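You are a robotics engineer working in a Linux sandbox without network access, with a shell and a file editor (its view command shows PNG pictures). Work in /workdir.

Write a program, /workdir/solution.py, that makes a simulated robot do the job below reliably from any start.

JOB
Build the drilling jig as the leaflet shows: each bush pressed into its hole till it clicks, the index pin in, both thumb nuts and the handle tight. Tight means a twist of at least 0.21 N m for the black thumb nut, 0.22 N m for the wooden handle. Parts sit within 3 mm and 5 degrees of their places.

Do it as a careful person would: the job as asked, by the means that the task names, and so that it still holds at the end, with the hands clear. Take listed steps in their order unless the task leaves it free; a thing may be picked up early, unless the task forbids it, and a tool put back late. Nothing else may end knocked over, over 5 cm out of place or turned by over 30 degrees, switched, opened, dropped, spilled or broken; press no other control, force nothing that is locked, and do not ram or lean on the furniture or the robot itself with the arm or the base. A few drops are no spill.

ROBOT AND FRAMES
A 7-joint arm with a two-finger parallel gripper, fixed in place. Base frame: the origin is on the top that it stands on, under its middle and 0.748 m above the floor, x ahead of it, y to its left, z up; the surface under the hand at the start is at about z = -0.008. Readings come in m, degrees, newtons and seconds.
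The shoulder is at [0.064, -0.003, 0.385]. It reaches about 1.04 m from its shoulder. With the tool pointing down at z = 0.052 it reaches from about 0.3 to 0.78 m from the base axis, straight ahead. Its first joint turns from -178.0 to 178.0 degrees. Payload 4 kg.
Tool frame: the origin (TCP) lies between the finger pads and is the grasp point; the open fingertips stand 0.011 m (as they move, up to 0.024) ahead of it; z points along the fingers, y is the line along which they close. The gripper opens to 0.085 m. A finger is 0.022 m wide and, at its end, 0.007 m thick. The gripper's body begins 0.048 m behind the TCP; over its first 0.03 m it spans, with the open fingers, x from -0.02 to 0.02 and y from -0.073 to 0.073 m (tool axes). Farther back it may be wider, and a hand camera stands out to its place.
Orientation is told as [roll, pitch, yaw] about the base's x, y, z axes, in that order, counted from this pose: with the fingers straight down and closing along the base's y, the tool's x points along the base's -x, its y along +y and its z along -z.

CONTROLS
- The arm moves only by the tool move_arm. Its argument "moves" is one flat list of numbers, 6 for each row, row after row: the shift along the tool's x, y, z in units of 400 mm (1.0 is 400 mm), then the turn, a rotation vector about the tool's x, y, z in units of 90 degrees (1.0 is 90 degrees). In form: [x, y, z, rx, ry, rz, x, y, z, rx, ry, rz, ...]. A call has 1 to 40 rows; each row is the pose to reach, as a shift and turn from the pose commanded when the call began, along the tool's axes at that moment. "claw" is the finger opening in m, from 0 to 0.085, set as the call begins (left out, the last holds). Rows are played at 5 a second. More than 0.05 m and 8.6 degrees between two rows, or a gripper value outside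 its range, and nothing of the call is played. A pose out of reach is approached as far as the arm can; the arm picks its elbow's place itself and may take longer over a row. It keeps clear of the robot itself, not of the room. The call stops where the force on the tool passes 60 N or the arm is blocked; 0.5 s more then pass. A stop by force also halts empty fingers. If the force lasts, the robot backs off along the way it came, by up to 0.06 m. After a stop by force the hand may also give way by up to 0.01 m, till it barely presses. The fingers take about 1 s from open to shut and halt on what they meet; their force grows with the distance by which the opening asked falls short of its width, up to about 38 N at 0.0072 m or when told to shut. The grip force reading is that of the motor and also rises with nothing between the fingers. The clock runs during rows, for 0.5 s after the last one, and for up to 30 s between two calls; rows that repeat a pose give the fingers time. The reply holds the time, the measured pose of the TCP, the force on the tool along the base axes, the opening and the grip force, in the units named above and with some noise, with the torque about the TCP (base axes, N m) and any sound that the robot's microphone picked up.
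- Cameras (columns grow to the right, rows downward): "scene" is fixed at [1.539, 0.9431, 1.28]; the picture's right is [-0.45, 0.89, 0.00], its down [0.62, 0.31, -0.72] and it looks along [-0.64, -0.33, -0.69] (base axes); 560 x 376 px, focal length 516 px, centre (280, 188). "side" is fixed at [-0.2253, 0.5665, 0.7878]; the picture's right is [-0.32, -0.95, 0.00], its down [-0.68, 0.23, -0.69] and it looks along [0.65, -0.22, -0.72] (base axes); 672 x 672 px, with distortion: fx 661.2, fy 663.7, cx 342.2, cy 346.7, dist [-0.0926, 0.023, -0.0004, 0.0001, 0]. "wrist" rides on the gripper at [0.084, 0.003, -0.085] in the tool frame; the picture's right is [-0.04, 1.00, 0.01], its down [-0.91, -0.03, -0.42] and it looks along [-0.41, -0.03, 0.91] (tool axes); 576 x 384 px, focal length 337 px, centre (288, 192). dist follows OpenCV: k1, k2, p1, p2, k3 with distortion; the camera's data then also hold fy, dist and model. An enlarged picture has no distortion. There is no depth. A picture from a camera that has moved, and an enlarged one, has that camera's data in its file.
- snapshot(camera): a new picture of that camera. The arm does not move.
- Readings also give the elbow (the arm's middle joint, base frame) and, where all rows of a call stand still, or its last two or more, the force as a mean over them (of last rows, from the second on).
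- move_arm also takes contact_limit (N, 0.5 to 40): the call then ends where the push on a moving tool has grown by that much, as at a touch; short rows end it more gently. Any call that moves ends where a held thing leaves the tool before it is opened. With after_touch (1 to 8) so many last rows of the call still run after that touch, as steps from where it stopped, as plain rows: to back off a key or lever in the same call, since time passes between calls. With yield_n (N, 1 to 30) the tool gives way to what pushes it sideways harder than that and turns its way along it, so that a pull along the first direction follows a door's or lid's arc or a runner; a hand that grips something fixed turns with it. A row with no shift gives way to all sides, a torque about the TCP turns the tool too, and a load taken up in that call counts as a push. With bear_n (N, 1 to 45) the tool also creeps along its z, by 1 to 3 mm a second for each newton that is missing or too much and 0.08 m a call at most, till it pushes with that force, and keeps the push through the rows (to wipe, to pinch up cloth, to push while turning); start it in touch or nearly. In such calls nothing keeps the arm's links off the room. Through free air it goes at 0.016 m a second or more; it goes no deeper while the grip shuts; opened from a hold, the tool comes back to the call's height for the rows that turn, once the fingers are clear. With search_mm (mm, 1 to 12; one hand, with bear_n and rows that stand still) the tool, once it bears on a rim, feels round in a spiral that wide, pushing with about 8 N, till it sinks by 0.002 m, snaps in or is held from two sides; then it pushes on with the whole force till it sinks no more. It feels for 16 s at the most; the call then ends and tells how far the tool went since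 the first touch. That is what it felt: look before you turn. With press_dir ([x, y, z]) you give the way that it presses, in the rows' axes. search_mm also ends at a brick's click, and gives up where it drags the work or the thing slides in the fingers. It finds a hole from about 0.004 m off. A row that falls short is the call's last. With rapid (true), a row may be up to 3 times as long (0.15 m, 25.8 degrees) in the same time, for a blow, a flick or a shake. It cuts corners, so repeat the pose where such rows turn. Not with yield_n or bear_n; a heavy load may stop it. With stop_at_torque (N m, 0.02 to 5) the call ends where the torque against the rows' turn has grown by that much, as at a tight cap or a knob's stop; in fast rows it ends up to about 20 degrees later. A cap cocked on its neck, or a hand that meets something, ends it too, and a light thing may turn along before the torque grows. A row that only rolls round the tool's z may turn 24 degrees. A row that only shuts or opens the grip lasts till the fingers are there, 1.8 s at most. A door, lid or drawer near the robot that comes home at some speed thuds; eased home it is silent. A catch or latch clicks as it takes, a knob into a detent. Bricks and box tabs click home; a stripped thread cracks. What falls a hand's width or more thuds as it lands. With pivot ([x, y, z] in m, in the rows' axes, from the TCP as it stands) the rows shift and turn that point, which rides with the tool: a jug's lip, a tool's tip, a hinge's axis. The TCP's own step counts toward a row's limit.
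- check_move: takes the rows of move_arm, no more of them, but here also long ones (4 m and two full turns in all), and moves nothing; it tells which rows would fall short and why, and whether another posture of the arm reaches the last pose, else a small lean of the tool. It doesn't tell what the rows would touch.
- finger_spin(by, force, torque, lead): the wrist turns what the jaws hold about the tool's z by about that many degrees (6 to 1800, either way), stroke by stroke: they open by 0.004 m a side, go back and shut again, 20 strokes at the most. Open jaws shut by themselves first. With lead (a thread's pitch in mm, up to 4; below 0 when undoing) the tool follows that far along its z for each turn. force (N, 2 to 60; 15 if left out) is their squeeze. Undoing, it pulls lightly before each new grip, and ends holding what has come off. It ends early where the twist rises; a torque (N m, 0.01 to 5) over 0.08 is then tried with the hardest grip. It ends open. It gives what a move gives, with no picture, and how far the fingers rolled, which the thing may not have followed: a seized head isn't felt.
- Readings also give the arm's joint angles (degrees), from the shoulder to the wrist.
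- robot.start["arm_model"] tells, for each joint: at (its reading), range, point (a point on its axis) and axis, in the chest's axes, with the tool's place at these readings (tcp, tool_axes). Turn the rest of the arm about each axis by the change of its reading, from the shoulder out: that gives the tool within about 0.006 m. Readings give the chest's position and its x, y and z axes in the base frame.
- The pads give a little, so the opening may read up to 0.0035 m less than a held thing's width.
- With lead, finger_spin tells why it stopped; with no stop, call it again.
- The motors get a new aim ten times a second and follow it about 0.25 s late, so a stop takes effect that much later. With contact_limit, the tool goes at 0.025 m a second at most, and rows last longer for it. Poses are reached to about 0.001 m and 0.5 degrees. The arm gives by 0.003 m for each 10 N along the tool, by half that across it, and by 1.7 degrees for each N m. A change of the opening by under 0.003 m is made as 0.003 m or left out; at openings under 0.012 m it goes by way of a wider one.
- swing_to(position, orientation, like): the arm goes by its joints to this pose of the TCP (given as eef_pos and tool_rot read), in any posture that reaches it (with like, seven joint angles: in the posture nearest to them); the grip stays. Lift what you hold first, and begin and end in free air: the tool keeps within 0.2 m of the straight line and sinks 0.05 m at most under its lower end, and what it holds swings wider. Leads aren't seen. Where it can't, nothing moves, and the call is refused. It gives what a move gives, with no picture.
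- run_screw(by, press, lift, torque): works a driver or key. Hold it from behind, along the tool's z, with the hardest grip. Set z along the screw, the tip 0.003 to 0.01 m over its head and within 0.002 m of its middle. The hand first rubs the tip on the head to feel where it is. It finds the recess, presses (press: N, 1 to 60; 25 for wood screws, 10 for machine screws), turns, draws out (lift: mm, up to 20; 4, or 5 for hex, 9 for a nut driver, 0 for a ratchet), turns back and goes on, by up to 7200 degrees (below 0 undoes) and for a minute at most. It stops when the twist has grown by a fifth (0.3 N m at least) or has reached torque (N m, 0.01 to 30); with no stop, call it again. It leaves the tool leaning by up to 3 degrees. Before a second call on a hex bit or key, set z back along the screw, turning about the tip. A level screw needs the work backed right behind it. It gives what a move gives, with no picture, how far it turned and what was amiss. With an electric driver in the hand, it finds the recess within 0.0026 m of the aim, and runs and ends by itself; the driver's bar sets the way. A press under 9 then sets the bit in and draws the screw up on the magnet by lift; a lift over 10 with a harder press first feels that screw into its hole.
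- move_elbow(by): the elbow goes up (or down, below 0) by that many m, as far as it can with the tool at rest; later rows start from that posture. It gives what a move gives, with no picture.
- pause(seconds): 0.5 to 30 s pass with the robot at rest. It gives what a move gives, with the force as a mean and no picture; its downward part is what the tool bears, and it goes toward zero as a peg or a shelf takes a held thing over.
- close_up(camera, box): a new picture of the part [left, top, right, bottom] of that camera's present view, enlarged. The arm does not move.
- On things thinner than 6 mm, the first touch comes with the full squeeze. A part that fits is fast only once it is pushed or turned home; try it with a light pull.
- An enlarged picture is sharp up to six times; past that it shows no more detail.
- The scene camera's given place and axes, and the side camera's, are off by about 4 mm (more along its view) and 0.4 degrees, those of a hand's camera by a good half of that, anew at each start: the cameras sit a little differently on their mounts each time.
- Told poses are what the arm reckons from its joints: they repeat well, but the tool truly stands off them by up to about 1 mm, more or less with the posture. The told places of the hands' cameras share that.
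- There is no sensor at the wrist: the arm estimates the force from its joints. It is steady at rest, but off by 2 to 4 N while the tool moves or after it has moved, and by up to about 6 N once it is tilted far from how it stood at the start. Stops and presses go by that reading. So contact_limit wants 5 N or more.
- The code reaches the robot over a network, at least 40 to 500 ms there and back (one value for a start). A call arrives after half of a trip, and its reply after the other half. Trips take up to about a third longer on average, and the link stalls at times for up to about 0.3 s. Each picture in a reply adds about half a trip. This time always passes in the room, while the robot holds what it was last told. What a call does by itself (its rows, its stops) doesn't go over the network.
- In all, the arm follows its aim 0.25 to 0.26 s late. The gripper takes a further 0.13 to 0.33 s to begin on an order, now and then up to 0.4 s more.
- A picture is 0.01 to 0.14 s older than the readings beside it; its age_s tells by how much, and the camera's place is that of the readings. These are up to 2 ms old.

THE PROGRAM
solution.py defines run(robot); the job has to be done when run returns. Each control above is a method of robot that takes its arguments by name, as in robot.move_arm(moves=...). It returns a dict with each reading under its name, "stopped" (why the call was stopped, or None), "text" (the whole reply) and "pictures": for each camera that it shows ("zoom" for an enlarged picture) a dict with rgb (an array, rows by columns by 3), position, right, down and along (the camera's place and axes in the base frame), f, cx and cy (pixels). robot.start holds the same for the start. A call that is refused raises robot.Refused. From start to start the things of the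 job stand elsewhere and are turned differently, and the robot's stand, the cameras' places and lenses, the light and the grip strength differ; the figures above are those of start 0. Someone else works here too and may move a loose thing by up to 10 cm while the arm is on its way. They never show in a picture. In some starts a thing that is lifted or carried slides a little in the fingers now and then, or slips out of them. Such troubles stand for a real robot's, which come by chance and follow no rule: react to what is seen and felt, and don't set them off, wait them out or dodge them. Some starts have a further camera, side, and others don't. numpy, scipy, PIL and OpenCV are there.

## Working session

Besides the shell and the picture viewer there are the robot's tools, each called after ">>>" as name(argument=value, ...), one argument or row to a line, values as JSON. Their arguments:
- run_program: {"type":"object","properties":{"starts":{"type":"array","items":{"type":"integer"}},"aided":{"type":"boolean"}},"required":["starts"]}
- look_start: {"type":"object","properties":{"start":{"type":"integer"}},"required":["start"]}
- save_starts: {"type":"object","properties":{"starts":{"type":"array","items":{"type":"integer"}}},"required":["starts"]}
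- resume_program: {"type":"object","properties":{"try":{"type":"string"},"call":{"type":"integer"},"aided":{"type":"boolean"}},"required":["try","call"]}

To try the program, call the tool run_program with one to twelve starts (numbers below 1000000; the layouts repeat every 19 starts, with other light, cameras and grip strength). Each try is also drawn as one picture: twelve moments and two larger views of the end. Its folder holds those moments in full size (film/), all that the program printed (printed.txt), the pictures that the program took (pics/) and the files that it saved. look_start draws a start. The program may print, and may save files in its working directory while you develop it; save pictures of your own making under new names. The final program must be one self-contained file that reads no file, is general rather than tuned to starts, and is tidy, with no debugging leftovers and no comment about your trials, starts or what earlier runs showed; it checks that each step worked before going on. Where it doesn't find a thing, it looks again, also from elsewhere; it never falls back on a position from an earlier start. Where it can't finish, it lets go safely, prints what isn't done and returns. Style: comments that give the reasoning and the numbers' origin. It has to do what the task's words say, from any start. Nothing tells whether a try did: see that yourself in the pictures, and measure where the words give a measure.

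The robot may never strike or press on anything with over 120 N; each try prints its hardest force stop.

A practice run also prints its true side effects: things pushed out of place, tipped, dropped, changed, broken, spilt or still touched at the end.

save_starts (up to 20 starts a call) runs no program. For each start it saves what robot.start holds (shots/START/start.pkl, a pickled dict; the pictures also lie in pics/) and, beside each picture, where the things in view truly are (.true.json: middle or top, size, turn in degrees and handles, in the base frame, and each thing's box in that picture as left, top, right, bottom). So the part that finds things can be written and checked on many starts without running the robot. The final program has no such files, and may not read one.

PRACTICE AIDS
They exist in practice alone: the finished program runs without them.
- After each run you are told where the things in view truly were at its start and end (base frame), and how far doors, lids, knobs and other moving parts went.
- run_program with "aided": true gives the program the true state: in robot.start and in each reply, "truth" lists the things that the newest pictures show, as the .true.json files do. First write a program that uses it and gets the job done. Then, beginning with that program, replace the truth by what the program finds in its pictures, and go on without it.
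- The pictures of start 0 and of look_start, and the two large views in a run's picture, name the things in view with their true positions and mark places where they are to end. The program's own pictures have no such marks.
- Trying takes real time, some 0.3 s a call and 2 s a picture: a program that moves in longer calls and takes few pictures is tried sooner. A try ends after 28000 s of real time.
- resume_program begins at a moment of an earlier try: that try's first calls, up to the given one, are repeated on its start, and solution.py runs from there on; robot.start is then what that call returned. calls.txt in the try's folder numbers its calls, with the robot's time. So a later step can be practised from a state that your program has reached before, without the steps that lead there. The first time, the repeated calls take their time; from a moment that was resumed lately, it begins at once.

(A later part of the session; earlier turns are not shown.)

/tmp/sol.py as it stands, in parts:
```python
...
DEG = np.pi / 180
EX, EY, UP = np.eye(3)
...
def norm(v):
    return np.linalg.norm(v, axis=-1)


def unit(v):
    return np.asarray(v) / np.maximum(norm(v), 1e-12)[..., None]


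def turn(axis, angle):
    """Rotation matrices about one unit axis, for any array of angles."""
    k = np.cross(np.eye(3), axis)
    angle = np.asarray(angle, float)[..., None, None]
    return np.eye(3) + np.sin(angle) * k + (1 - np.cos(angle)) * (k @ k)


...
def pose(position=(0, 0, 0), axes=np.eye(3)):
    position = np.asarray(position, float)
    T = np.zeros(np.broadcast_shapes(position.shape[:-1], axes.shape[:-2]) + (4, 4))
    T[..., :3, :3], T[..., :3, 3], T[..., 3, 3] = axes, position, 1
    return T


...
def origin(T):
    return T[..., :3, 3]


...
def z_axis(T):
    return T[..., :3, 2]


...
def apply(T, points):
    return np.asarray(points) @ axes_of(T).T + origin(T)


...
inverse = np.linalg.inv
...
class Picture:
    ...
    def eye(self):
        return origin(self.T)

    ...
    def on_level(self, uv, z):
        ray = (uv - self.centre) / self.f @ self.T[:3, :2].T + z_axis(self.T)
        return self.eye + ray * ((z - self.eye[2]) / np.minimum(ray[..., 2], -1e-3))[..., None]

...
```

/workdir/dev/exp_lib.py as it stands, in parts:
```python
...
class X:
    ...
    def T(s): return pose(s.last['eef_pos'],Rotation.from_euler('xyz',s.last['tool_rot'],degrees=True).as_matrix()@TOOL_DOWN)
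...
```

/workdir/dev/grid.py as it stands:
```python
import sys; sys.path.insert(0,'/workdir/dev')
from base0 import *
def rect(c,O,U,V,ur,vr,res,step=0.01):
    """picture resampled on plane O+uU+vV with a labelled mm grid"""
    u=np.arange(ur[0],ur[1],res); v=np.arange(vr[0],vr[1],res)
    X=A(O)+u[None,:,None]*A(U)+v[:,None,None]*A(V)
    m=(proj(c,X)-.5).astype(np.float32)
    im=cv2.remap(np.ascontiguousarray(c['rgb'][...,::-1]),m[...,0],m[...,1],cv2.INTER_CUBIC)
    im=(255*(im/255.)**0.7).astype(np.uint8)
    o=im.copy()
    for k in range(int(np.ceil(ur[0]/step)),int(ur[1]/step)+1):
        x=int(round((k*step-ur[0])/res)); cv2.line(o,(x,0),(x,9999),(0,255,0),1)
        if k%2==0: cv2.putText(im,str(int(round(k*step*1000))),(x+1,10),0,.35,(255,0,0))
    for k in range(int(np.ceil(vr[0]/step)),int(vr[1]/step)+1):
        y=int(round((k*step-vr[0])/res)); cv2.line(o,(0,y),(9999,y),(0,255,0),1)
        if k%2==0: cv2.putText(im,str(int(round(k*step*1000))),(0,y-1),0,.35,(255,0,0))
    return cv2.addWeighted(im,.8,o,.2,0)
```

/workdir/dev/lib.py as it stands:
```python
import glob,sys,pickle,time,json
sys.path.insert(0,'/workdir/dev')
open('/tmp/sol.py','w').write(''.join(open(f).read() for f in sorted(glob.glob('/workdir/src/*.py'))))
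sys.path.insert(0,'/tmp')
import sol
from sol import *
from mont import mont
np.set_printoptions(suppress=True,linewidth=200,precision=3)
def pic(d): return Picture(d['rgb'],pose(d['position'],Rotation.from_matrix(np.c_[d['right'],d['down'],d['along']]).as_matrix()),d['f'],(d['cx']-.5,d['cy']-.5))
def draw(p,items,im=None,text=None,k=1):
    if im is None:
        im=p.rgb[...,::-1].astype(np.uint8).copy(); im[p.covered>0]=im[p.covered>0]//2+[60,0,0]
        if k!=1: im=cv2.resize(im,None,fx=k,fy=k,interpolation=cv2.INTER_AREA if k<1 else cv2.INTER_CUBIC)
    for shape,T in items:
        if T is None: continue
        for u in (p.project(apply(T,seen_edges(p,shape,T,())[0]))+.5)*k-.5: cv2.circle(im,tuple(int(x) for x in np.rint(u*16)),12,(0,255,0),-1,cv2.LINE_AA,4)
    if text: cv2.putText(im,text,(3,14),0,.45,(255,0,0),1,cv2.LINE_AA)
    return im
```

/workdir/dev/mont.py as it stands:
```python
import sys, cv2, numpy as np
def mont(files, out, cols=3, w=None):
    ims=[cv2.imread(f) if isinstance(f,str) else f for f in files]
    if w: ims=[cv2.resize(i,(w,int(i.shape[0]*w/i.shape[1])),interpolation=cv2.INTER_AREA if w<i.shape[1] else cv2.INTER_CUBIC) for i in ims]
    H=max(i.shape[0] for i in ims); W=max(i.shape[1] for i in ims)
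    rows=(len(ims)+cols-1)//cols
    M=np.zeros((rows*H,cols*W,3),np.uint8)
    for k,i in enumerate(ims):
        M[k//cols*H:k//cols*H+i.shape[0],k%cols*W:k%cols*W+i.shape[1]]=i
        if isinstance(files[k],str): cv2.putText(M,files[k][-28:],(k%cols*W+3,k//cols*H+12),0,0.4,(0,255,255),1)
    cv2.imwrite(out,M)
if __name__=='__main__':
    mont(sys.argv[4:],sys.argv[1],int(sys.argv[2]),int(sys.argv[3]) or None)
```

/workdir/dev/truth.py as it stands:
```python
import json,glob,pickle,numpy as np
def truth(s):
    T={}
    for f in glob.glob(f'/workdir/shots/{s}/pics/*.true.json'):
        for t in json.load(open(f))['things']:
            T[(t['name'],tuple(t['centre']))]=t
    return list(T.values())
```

View /workdir/view/a.png

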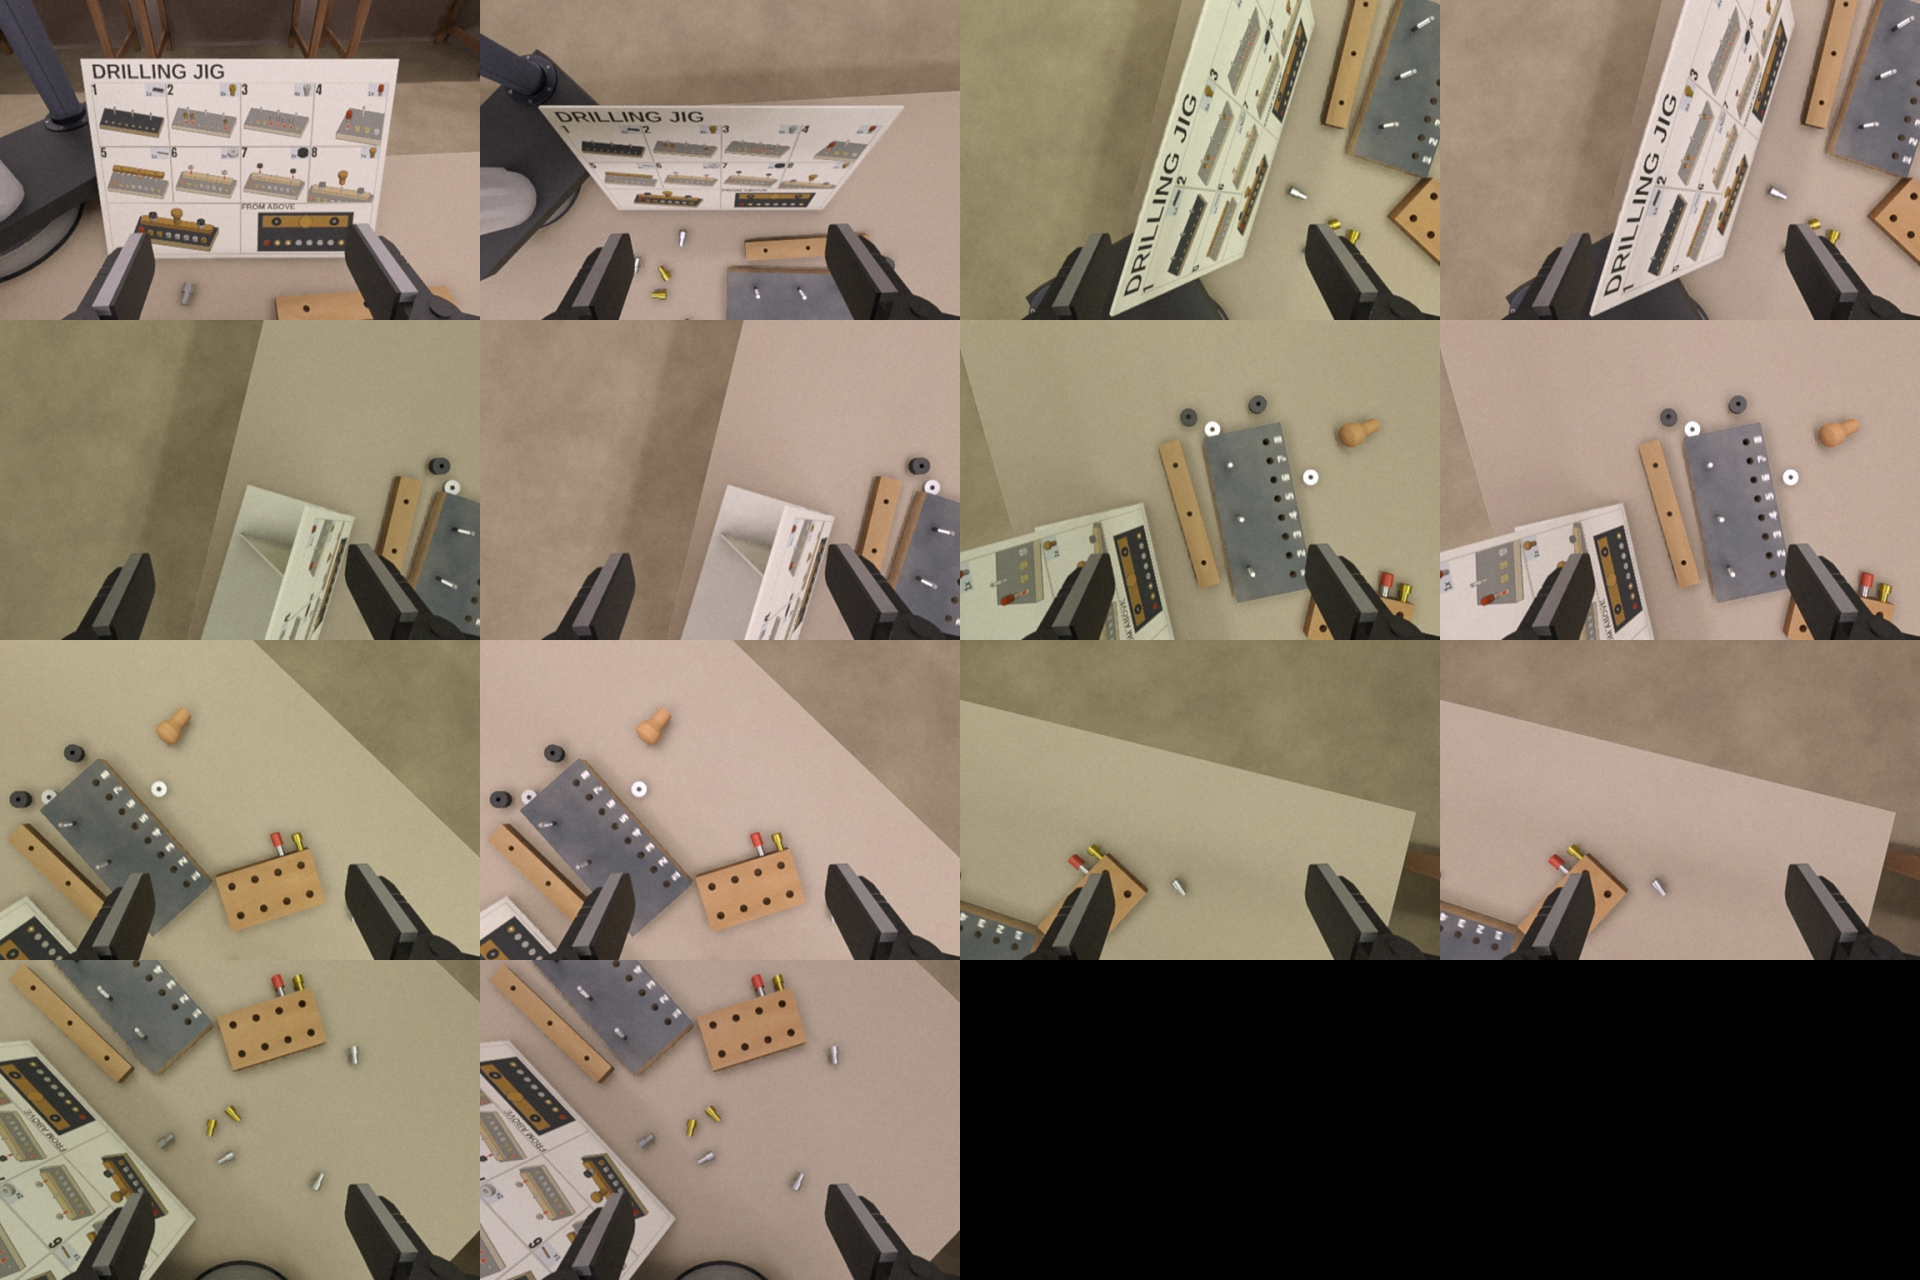

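```bash
cd /workdir && cat > /tmp/a.py <<'E'
import sys; sys.path.insert(0,'/workdir/dev')
from lib import *
from grid import rect
L=pickle.load(open('runs/005_start1/log.pkl','rb'))
P={i:pic(L[i][2]) for i in range(9,23)}
k=1.2
def tri(obs):
    A=np.zeros((3,3));b=np.zeros(3)
    for i,(u,v) in obs.items():
        p=P[i]; r=unit((np.array([u,v])*k-.5-p.centre)/p.f@p.T[:3,:2].T+z_axis(p.T)); M=np.eye(3)-np.outer(r,r); A+=M;b+=M@p.eye
    return np.linalg.solve(A,b)
F=pose((.277,.292,-.006),turn(UP,43*DEG))
pts={'TL':{9:(81,58),10:(539-480,106),12:(1591-1440,315)},'TR':{9:(399,59),10:(904-480,106)},'BR':{10:(823-480,209),16:(1623-1440,503-320),14:(833-480,515-320)},'BL':{10:(619-480,210),12:(1725-1440,256),22:(676-480,1218-960)}}
Q={n:apply(inverse(F),tri(o)) for n,o in pts.items()}
for n in Q: print(n,Q[n]*1000)
print(norm(Q['TL']-Q['BL']),np.degrees(np.arctan2(*(Q['TL']-Q['BL'])[[2,1]])))
print('foot corner',apply(inverse(F),P[14].on_level(np.array([727-480,485-320])*k,-.004))*1000)
print('strut tip',apply(inverse(F),P[14].on_level(np.array([720-480,532-320])*k,-.004))*1000)
E
python /tmp/a.py
```

```text
TL [-206.55    54.062  267.945]
TR [213.386  56.544 264.681]
BR [213.293 -96.572   1.39 ]
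BL [-207.607  -99.936    3.49 ]
0.30602696040299165 59.78676635861977
foot corner [210.375  94.364   2.   ]
strut tip [128.718  82.366   2.   ]
```

```bash
cd /workdir && cat > /tmp/a.py <<'E'
import sys; sys.path.insert(0,'/workdir/dev')
from lib import *
from grid import rect
L=pickle.load(open('runs/005_start1/log.pkl','rb'))
F=pose((.277,.292,-.006),turn(UP,43.4*DEG))@pose((.003,-.098,.002),turn(EX,60*DEG))
ims=[rect(L[i][2],origin(F),F[:3,0],-F[:3,1],(-.23,.23),(-.32,.02),.0005) for i in (9,10)]
mont(ims,'view/a.png',2)
E
python /tmp/a.py
```

```text
(no output)
```

View /workdir/view/a.png

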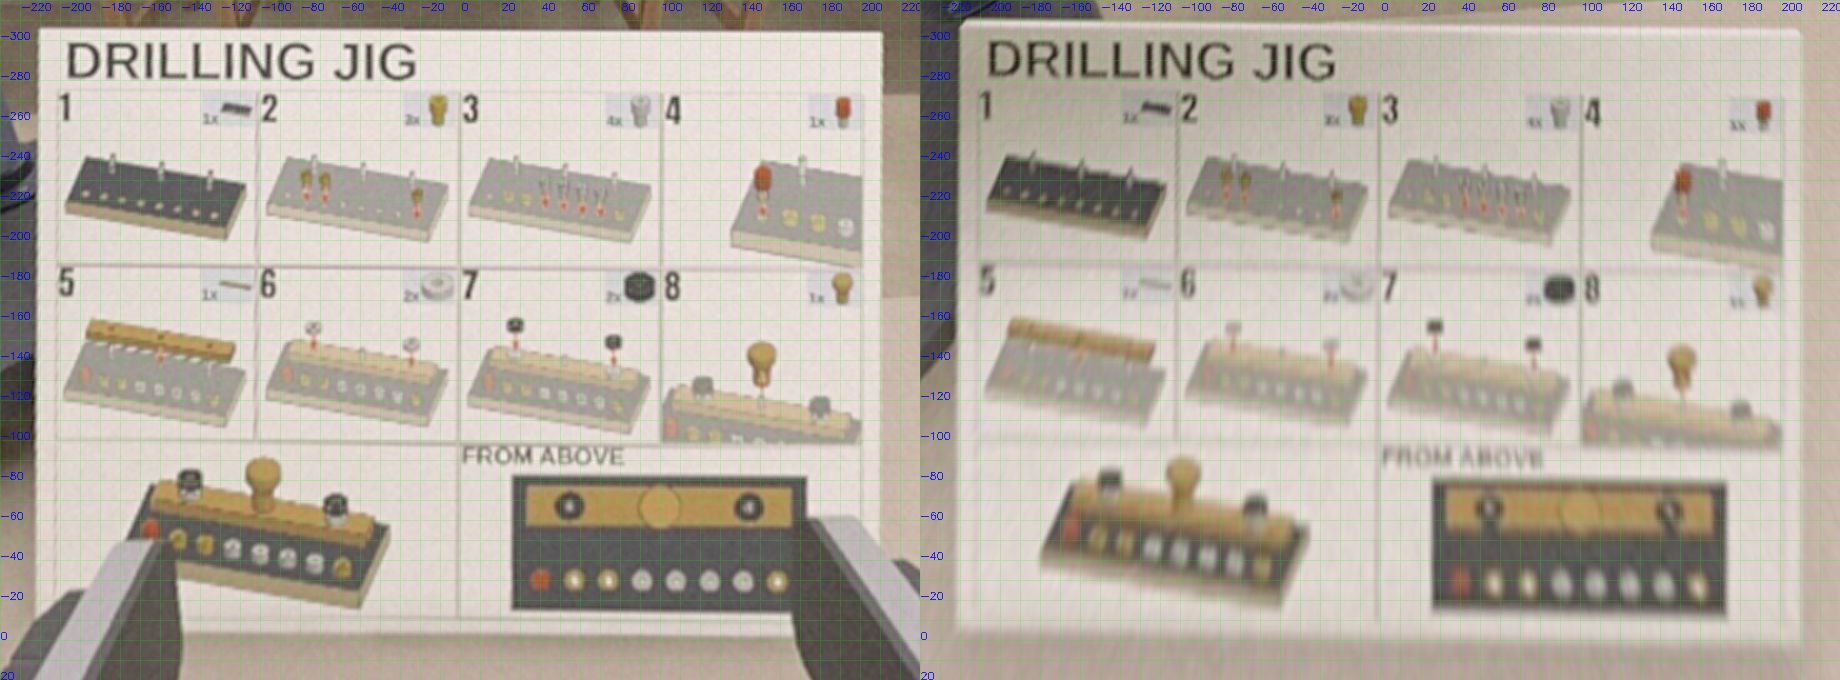

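```bash
cd /workdir && cat > /tmp/a.py <<'E'
import sys,os; sys.path.insert(0,'/workdir/dev')
from truth import *
from collections import Counter
C=Counter()
for s in sorted(map(int,os.listdir('shots'))):
    if not os.path.exists(f'shots/{s}/start.pkl'): continue
    T=truth(s)
    for t in T: C[(t['name'],tuple(t['size']),t['tilt'])]+=1
    st=pickle.load(open(f'shots/{s}/start.pkl','rb'))
    print(s,s%19,len(T),st['eef_pos'],st['tool_rot'],[n for n in('leaflet','drilled') if not any(t['name'].startswith(n) for t in T)])
for k in sorted(C): print(k,C[k])
E
python /tmp/a.py; python dev/plan_view.py 0 1 2 3 4 5 6 7 8 9 10 11 12 13 14 15 16 17 18
```

```text
0 0 16 [0.3361, 0.4267, 0.238] [0.0, 0.0, 0.0] ['leaflet']
1 1 16 [0.4585, 0.0891, 0.3227] [0.0, -0.1, -0.1] ['drilled']
2 2 16 [0.1239, -0.4163, 0.2528] [0.0, 0.0, 0.0] ['leaflet']
3 3 16 [0.2122, -0.5, 0.2999] [-0.1, 0.1, 0.1] ['drilled']
4 4 16 [0.5648, -0.1214, 0.268] [0.0, 0.0, 0.0] ['drilled']
5 5 16 [0.4246, 0.2352, 0.2955] [0.0, 0.0, 0.0] ['drilled']
6 6 16 [0.5685, -0.1295, 0.3072] [0.0, 0.0, 0.0] ['leaflet']
7 7 16 [0.5298, 0.1203, 0.2814] [0.0, 0.0, 0.1] ['drilled']
8 8 16 [0.5216, 0.0169, 0.3036] [0.0, 0.0, 0.0] ['leaflet']
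9 9 16 [0.5221, 0.0319, 0.3073] [0.0, -0.1, 0.0] ['leaflet']
10 10 16 [0.5388, 0.0676, 0.2536] [0.0, 0.1, 0.0] ['leaflet']
11 11 16 [0.1868, -0.4078, 0.2594] [0.1, 0.1, -0.2] ['drilled']
12 12 16 [0.4687, 0.2351, 0.2431] [0.0, 0.0, 0.0] ['drilled']
13 13 16 [0.4179, 0.3478, 0.3122] [0.1, -0.1, 0.0] ['drilled']
14 14 16 [0.5285, -0.1269, 0.3128] [0.0, 0.0, 0.0] ['drilled']
15 15 16 [0.5158, 0.1705, 0.3263] [0.0, 0.0, 0.0] ['drilled']
16 16 16 [0.4046, -0.3209, 0.2701] [0.0, 0.0, 0.0] ['drilled']
17 17 16 [0.4337, 0.1312, 0.351] [0.0, 0.0, 0.0] ['leaflet']
18 18 16 [0.3732, 0.3366, 0.3197] [0.1, 0.0, 0.1] ['drilled']
19 0 16 [0.3488, 0.2319, 0.3155] [-0.1, 0.0, 0.1] ['drilled']
20 1 16 [0.4843, -0.1655, 0.314] [0.1, 0.1, -0.1] ['leaflet']
23 4 16 [0.4291, 0.3426, 0.3026] [0.0, 0.0, 0.0] ['leaflet']
24 5 16 [0.4143, -0.3289, 0.3202] [0.0, 0.0, 0.0] ['leaflet']
31 12 16 [0.531, 0.1152, 0.2594] [0.0, 0.0, 0.0] ['leaflet']
38 0 16 [0.4821, 0.2505, 0.322] [0.0, 0.0, -0.1] ['drilled']
39 1 16 [0.4545, 0.1821, 0.294] [0.0, -0.1, -0.1] ['drilled']
42 4 16 [0.5031, 0.2895, 0.2934] [0.1, 0.0, -0.2] ['leaflet']
43 5 16 [0.5098, 0.1413, 0.27] [0.0, -0.1, 0.1] ['drilled']
50 12 16 [0.5099, -0.1887, 0.3527] [0.0, 0.0, 0.0] ['leaflet']
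57 0 16 [0.4458, 0.3105, 0.3066] [0.0, 0.0, 0.0] ['leaflet']
69 12 16 [0.538, -0.078, 0.2869] [-0.1, -0.1, 0.0] ['leaflet']
1000 12 16 [0.5495, 0.2618, 0.2461] [-0.1, 0.0, -0.1] ['drilled']
1001 13 16 [0.4651, 0.2204, 0.2956] [0.1, -0.1, 0.0] ['drilled']
1002 14 16 [0.437, 0.1867, 0.2482] [0.0, 0.0, 0.0] ['drilled']
1003 15 16 [0.4696, 0.1982, 0.3346] [0.0, 0.0, 0.0] ['drilled']
1004 16 16 [0.0931, -0.5266, 0.2938] [-0.1, 0.0, -0.1] ['leaflet']
1005 17 15 [0.5871, -0.0958, 0.2798] [0.0, 0.0, -0.2] ['leaflet', 'drilled']
1006 18 16 [0.5389, 0.0629, 0.2513] [-0.3, -0.1, 0.5] ['leaflet']
('aluminium spacer', (0.026, 0.026, 0.008), 0) 76
('beech fence', (0.25, 0.036, 0.018), 0) 38
('black thumb nut', (0.03, 0.03, 0.018), 0) 76
('drilled block', (0.164, 0.094, 0.022), 0) 14
('drilled block', (0.164, 0.094, 0.022), 90) 1
('drilled block', (0.164, 0.094, 0.022), 180) 2
('gold drill bush', (0.018, 0.018, 0.028), 90) 114
('jig plate', (0.28, 0.13, 0.062), 0) 38
('leaflet', (0.42, 0.193, 0.265), 0) 20
('red index pin', (0.018, 0.018, 0.04), 0) 38
('silver drill bush', (0.018, 0.018, 0.028), 90) 152
('wooden handle', (0.04, 0.04, 0.062), 79) 38
```

View /workdir/view/a.png

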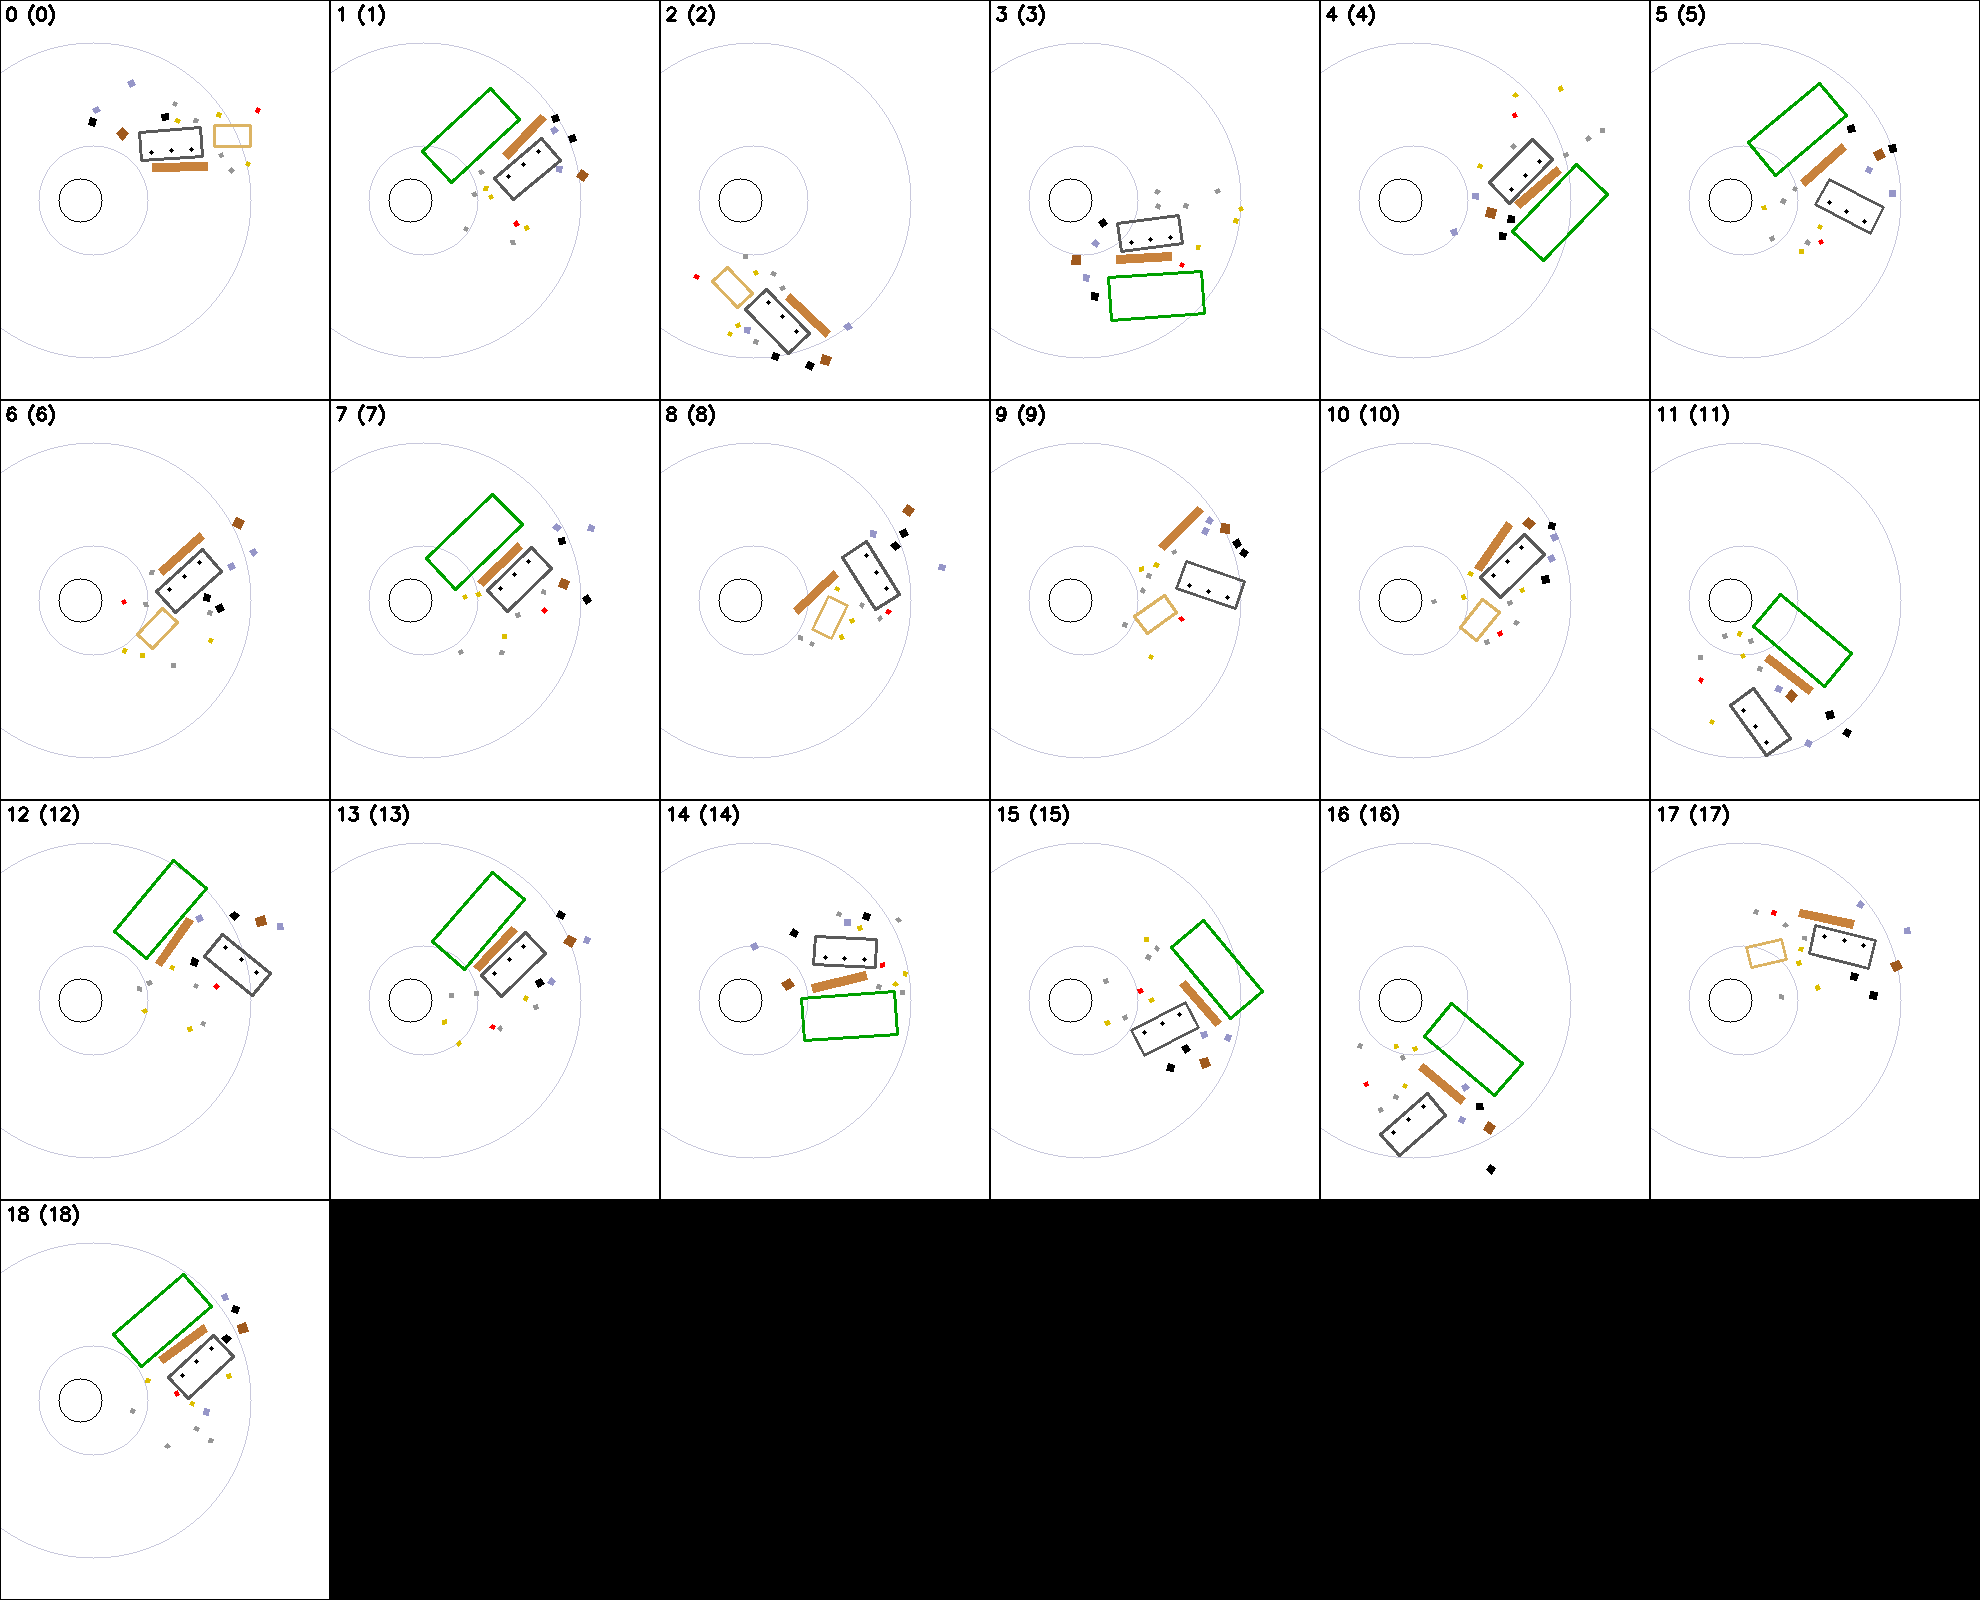

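```bash
cd /workdir && cat > /tmp/a.py <<'E'
import sys,os,cv2; sys.path.insert(0,'/workdir/dev')
from truth import *
from mont import mont
for s in sorted(map(int,os.listdir('shots'))):
    if not os.path.exists(f'shots/{s}/start.pkl'): continue
    for t in truth(s):
        if t['name'].startswith('drilled'):
            print(s,s%19,t)
            if t['tilt']==90:
                st=pickle.load(open(f'shots/{s}/start.pkl','rb'))
                mont([np.ascontiguousarray(p['rgb'][...,::-1]) for p in st['pictures'].values()],'view/a.png',3)
E
python /tmp/a.py
```

```text
0 0 {'name': 'drilled block', 'centre': [0.692, 0.291, 0.003], 'size': [0.164, 0.094, 0.022], 'yaw': 179.0, 'tilt': 0, 'foot_top_z': [-0.008, 0.014], 'box': [186, 222, 240, 271]}
2 2 {'name': 'drilled block', 'centre': [-0.033, -0.399, 0.008], 'size': [0.164, 0.094, 0.022], 'yaw': -46.0, 'tilt': 0, 'foot_top_z': [-0.003, 0.019], 'box': [164, 165, 245, 227]}
6 6 {'name': 'drilled block', 'centre': [0.353, -0.13, 0.003], 'size': [0.164, 0.094, 0.022], 'yaw': 47.0, 'tilt': 180, 'foot_top_z': [-0.008, 0.014], 'box': [244, 149, 293, 191]}
8 8 {'name': 'drilled block', 'centre': [0.41, -0.079, 0.006], 'size': [0.164, 0.094, 0.022], 'yaw': 64.0, 'tilt': 0, 'foot_top_z': [-0.005, 0.017], 'box': [214, 125, 281, 171]}
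9 9 {'name': 'drilled block', 'centre': [0.389, -0.067, 0.004], 'size': [0.164, 0.094, 0.022], 'yaw': 36.0, 'tilt': 0, 'foot_top_z': [-0.007, 0.015], 'box': [227, 146, 296, 201]}
10 10 {'name': 'drilled block', 'centre': [0.362, -0.09, 0.007], 'size': [0.164, 0.094, 0.022], 'yaw': 51.0, 'tilt': 0, 'foot_top_z': [-0.004, 0.018], 'box': [179, 244, 257, 336]}
17 17 {'name': 'drilled block', 'centre': [0.166, 0.21, 0.011], 'size': [0.164, 0.094, 0.022], 'yaw': -167.0, 'tilt': 180, 'foot_top_z': [0.0, 0.022], 'box': [180, 145, 243, 184]}
20 1 {'name': 'drilled block', 'centre': [0.375, -0.121, 0.005], 'size': [0.164, 0.094, 0.022], 'yaw': 71.0, 'tilt': 0, 'foot_top_z': [-0.006, 0.016], 'box': [200, 128, 282, 180]}
23 4 {'name': 'drilled block', 'centre': [0.691, 0.348, 0.003], 'size': [0.164, 0.094, 0.022], 'yaw': -134.0, 'tilt': 0, 'foot_top_z': [-0.008, 0.014], 'box': [178, 233, 252, 294]}
24 5 {'name': 'drilled block', 'centre': [0.307, -0.111, 0.005], 'size': [0.164, 0.094, 0.022], 'yaw': 42.0, 'tilt': 0, 'foot_top_z': [-0.006, 0.016], 'box': [232, 123, 289, 174]}
31 12 {'name': 'drilled block', 'centre': [0.456, -0.033, 0.01], 'size': [0.164, 0.094, 0.022], 'yaw': 50.0, 'tilt': 0, 'foot_top_z': [-0.001, 0.021], 'box': [217, 117, 281, 167]}
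42 4 {'name': 'drilled block', 'centre': [0.691, 0.348, 0.003], 'size': [0.164, 0.094, 0.022], 'yaw': -134.0, 'tilt': 0, 'foot_top_z': [-0.008, 0.014], 'box': [181, 232, 255, 293]}
50 12 {'name': 'drilled block', 'centre': [0.456, -0.033, 0.01], 'size': [0.164, 0.094, 0.022], 'yaw': 50.0, 'tilt': 0, 'foot_top_z': [-0.001, 0.021], 'box': [240, 124, 287, 169]}
57 0 {'name': 'drilled block', 'centre': [0.692, 0.291, 0.003], 'size': [0.164, 0.094, 0.022], 'yaw': 179.0, 'tilt': 0, 'foot_top_z': [-0.008, 0.014], 'box': [178, 140, 244, 184]}
69 12 {'name': 'drilled block', 'centre': [0.456, -0.033, 0.01], 'size': [0.164, 0.094, 0.022], 'yaw': 50.0, 'tilt': 0, 'foot_top_z': [-0.001, 0.021], 'box': [242, 89, 290, 143]}
1004 16 {'name': 'drilled block', 'centre': [-0.066, -0.311, 0.005], 'size': [0.164, 0.094, 0.022], 'yaw': -40.0, 'tilt': 0, 'foot_top_z': [-0.006, 0.016], 'box': [245, 94, 297, 140]}
1006 18 {'name': 'drilled block', 'centre': [0.356, -0.086, 0.042], 'size': [0.164, 0.094, 0.022], 'yaw': -23.0, 'tilt': 90, 'foot_top_z': [-0.005, 0.089], 'box': [256, 113, 313, 168]}
```

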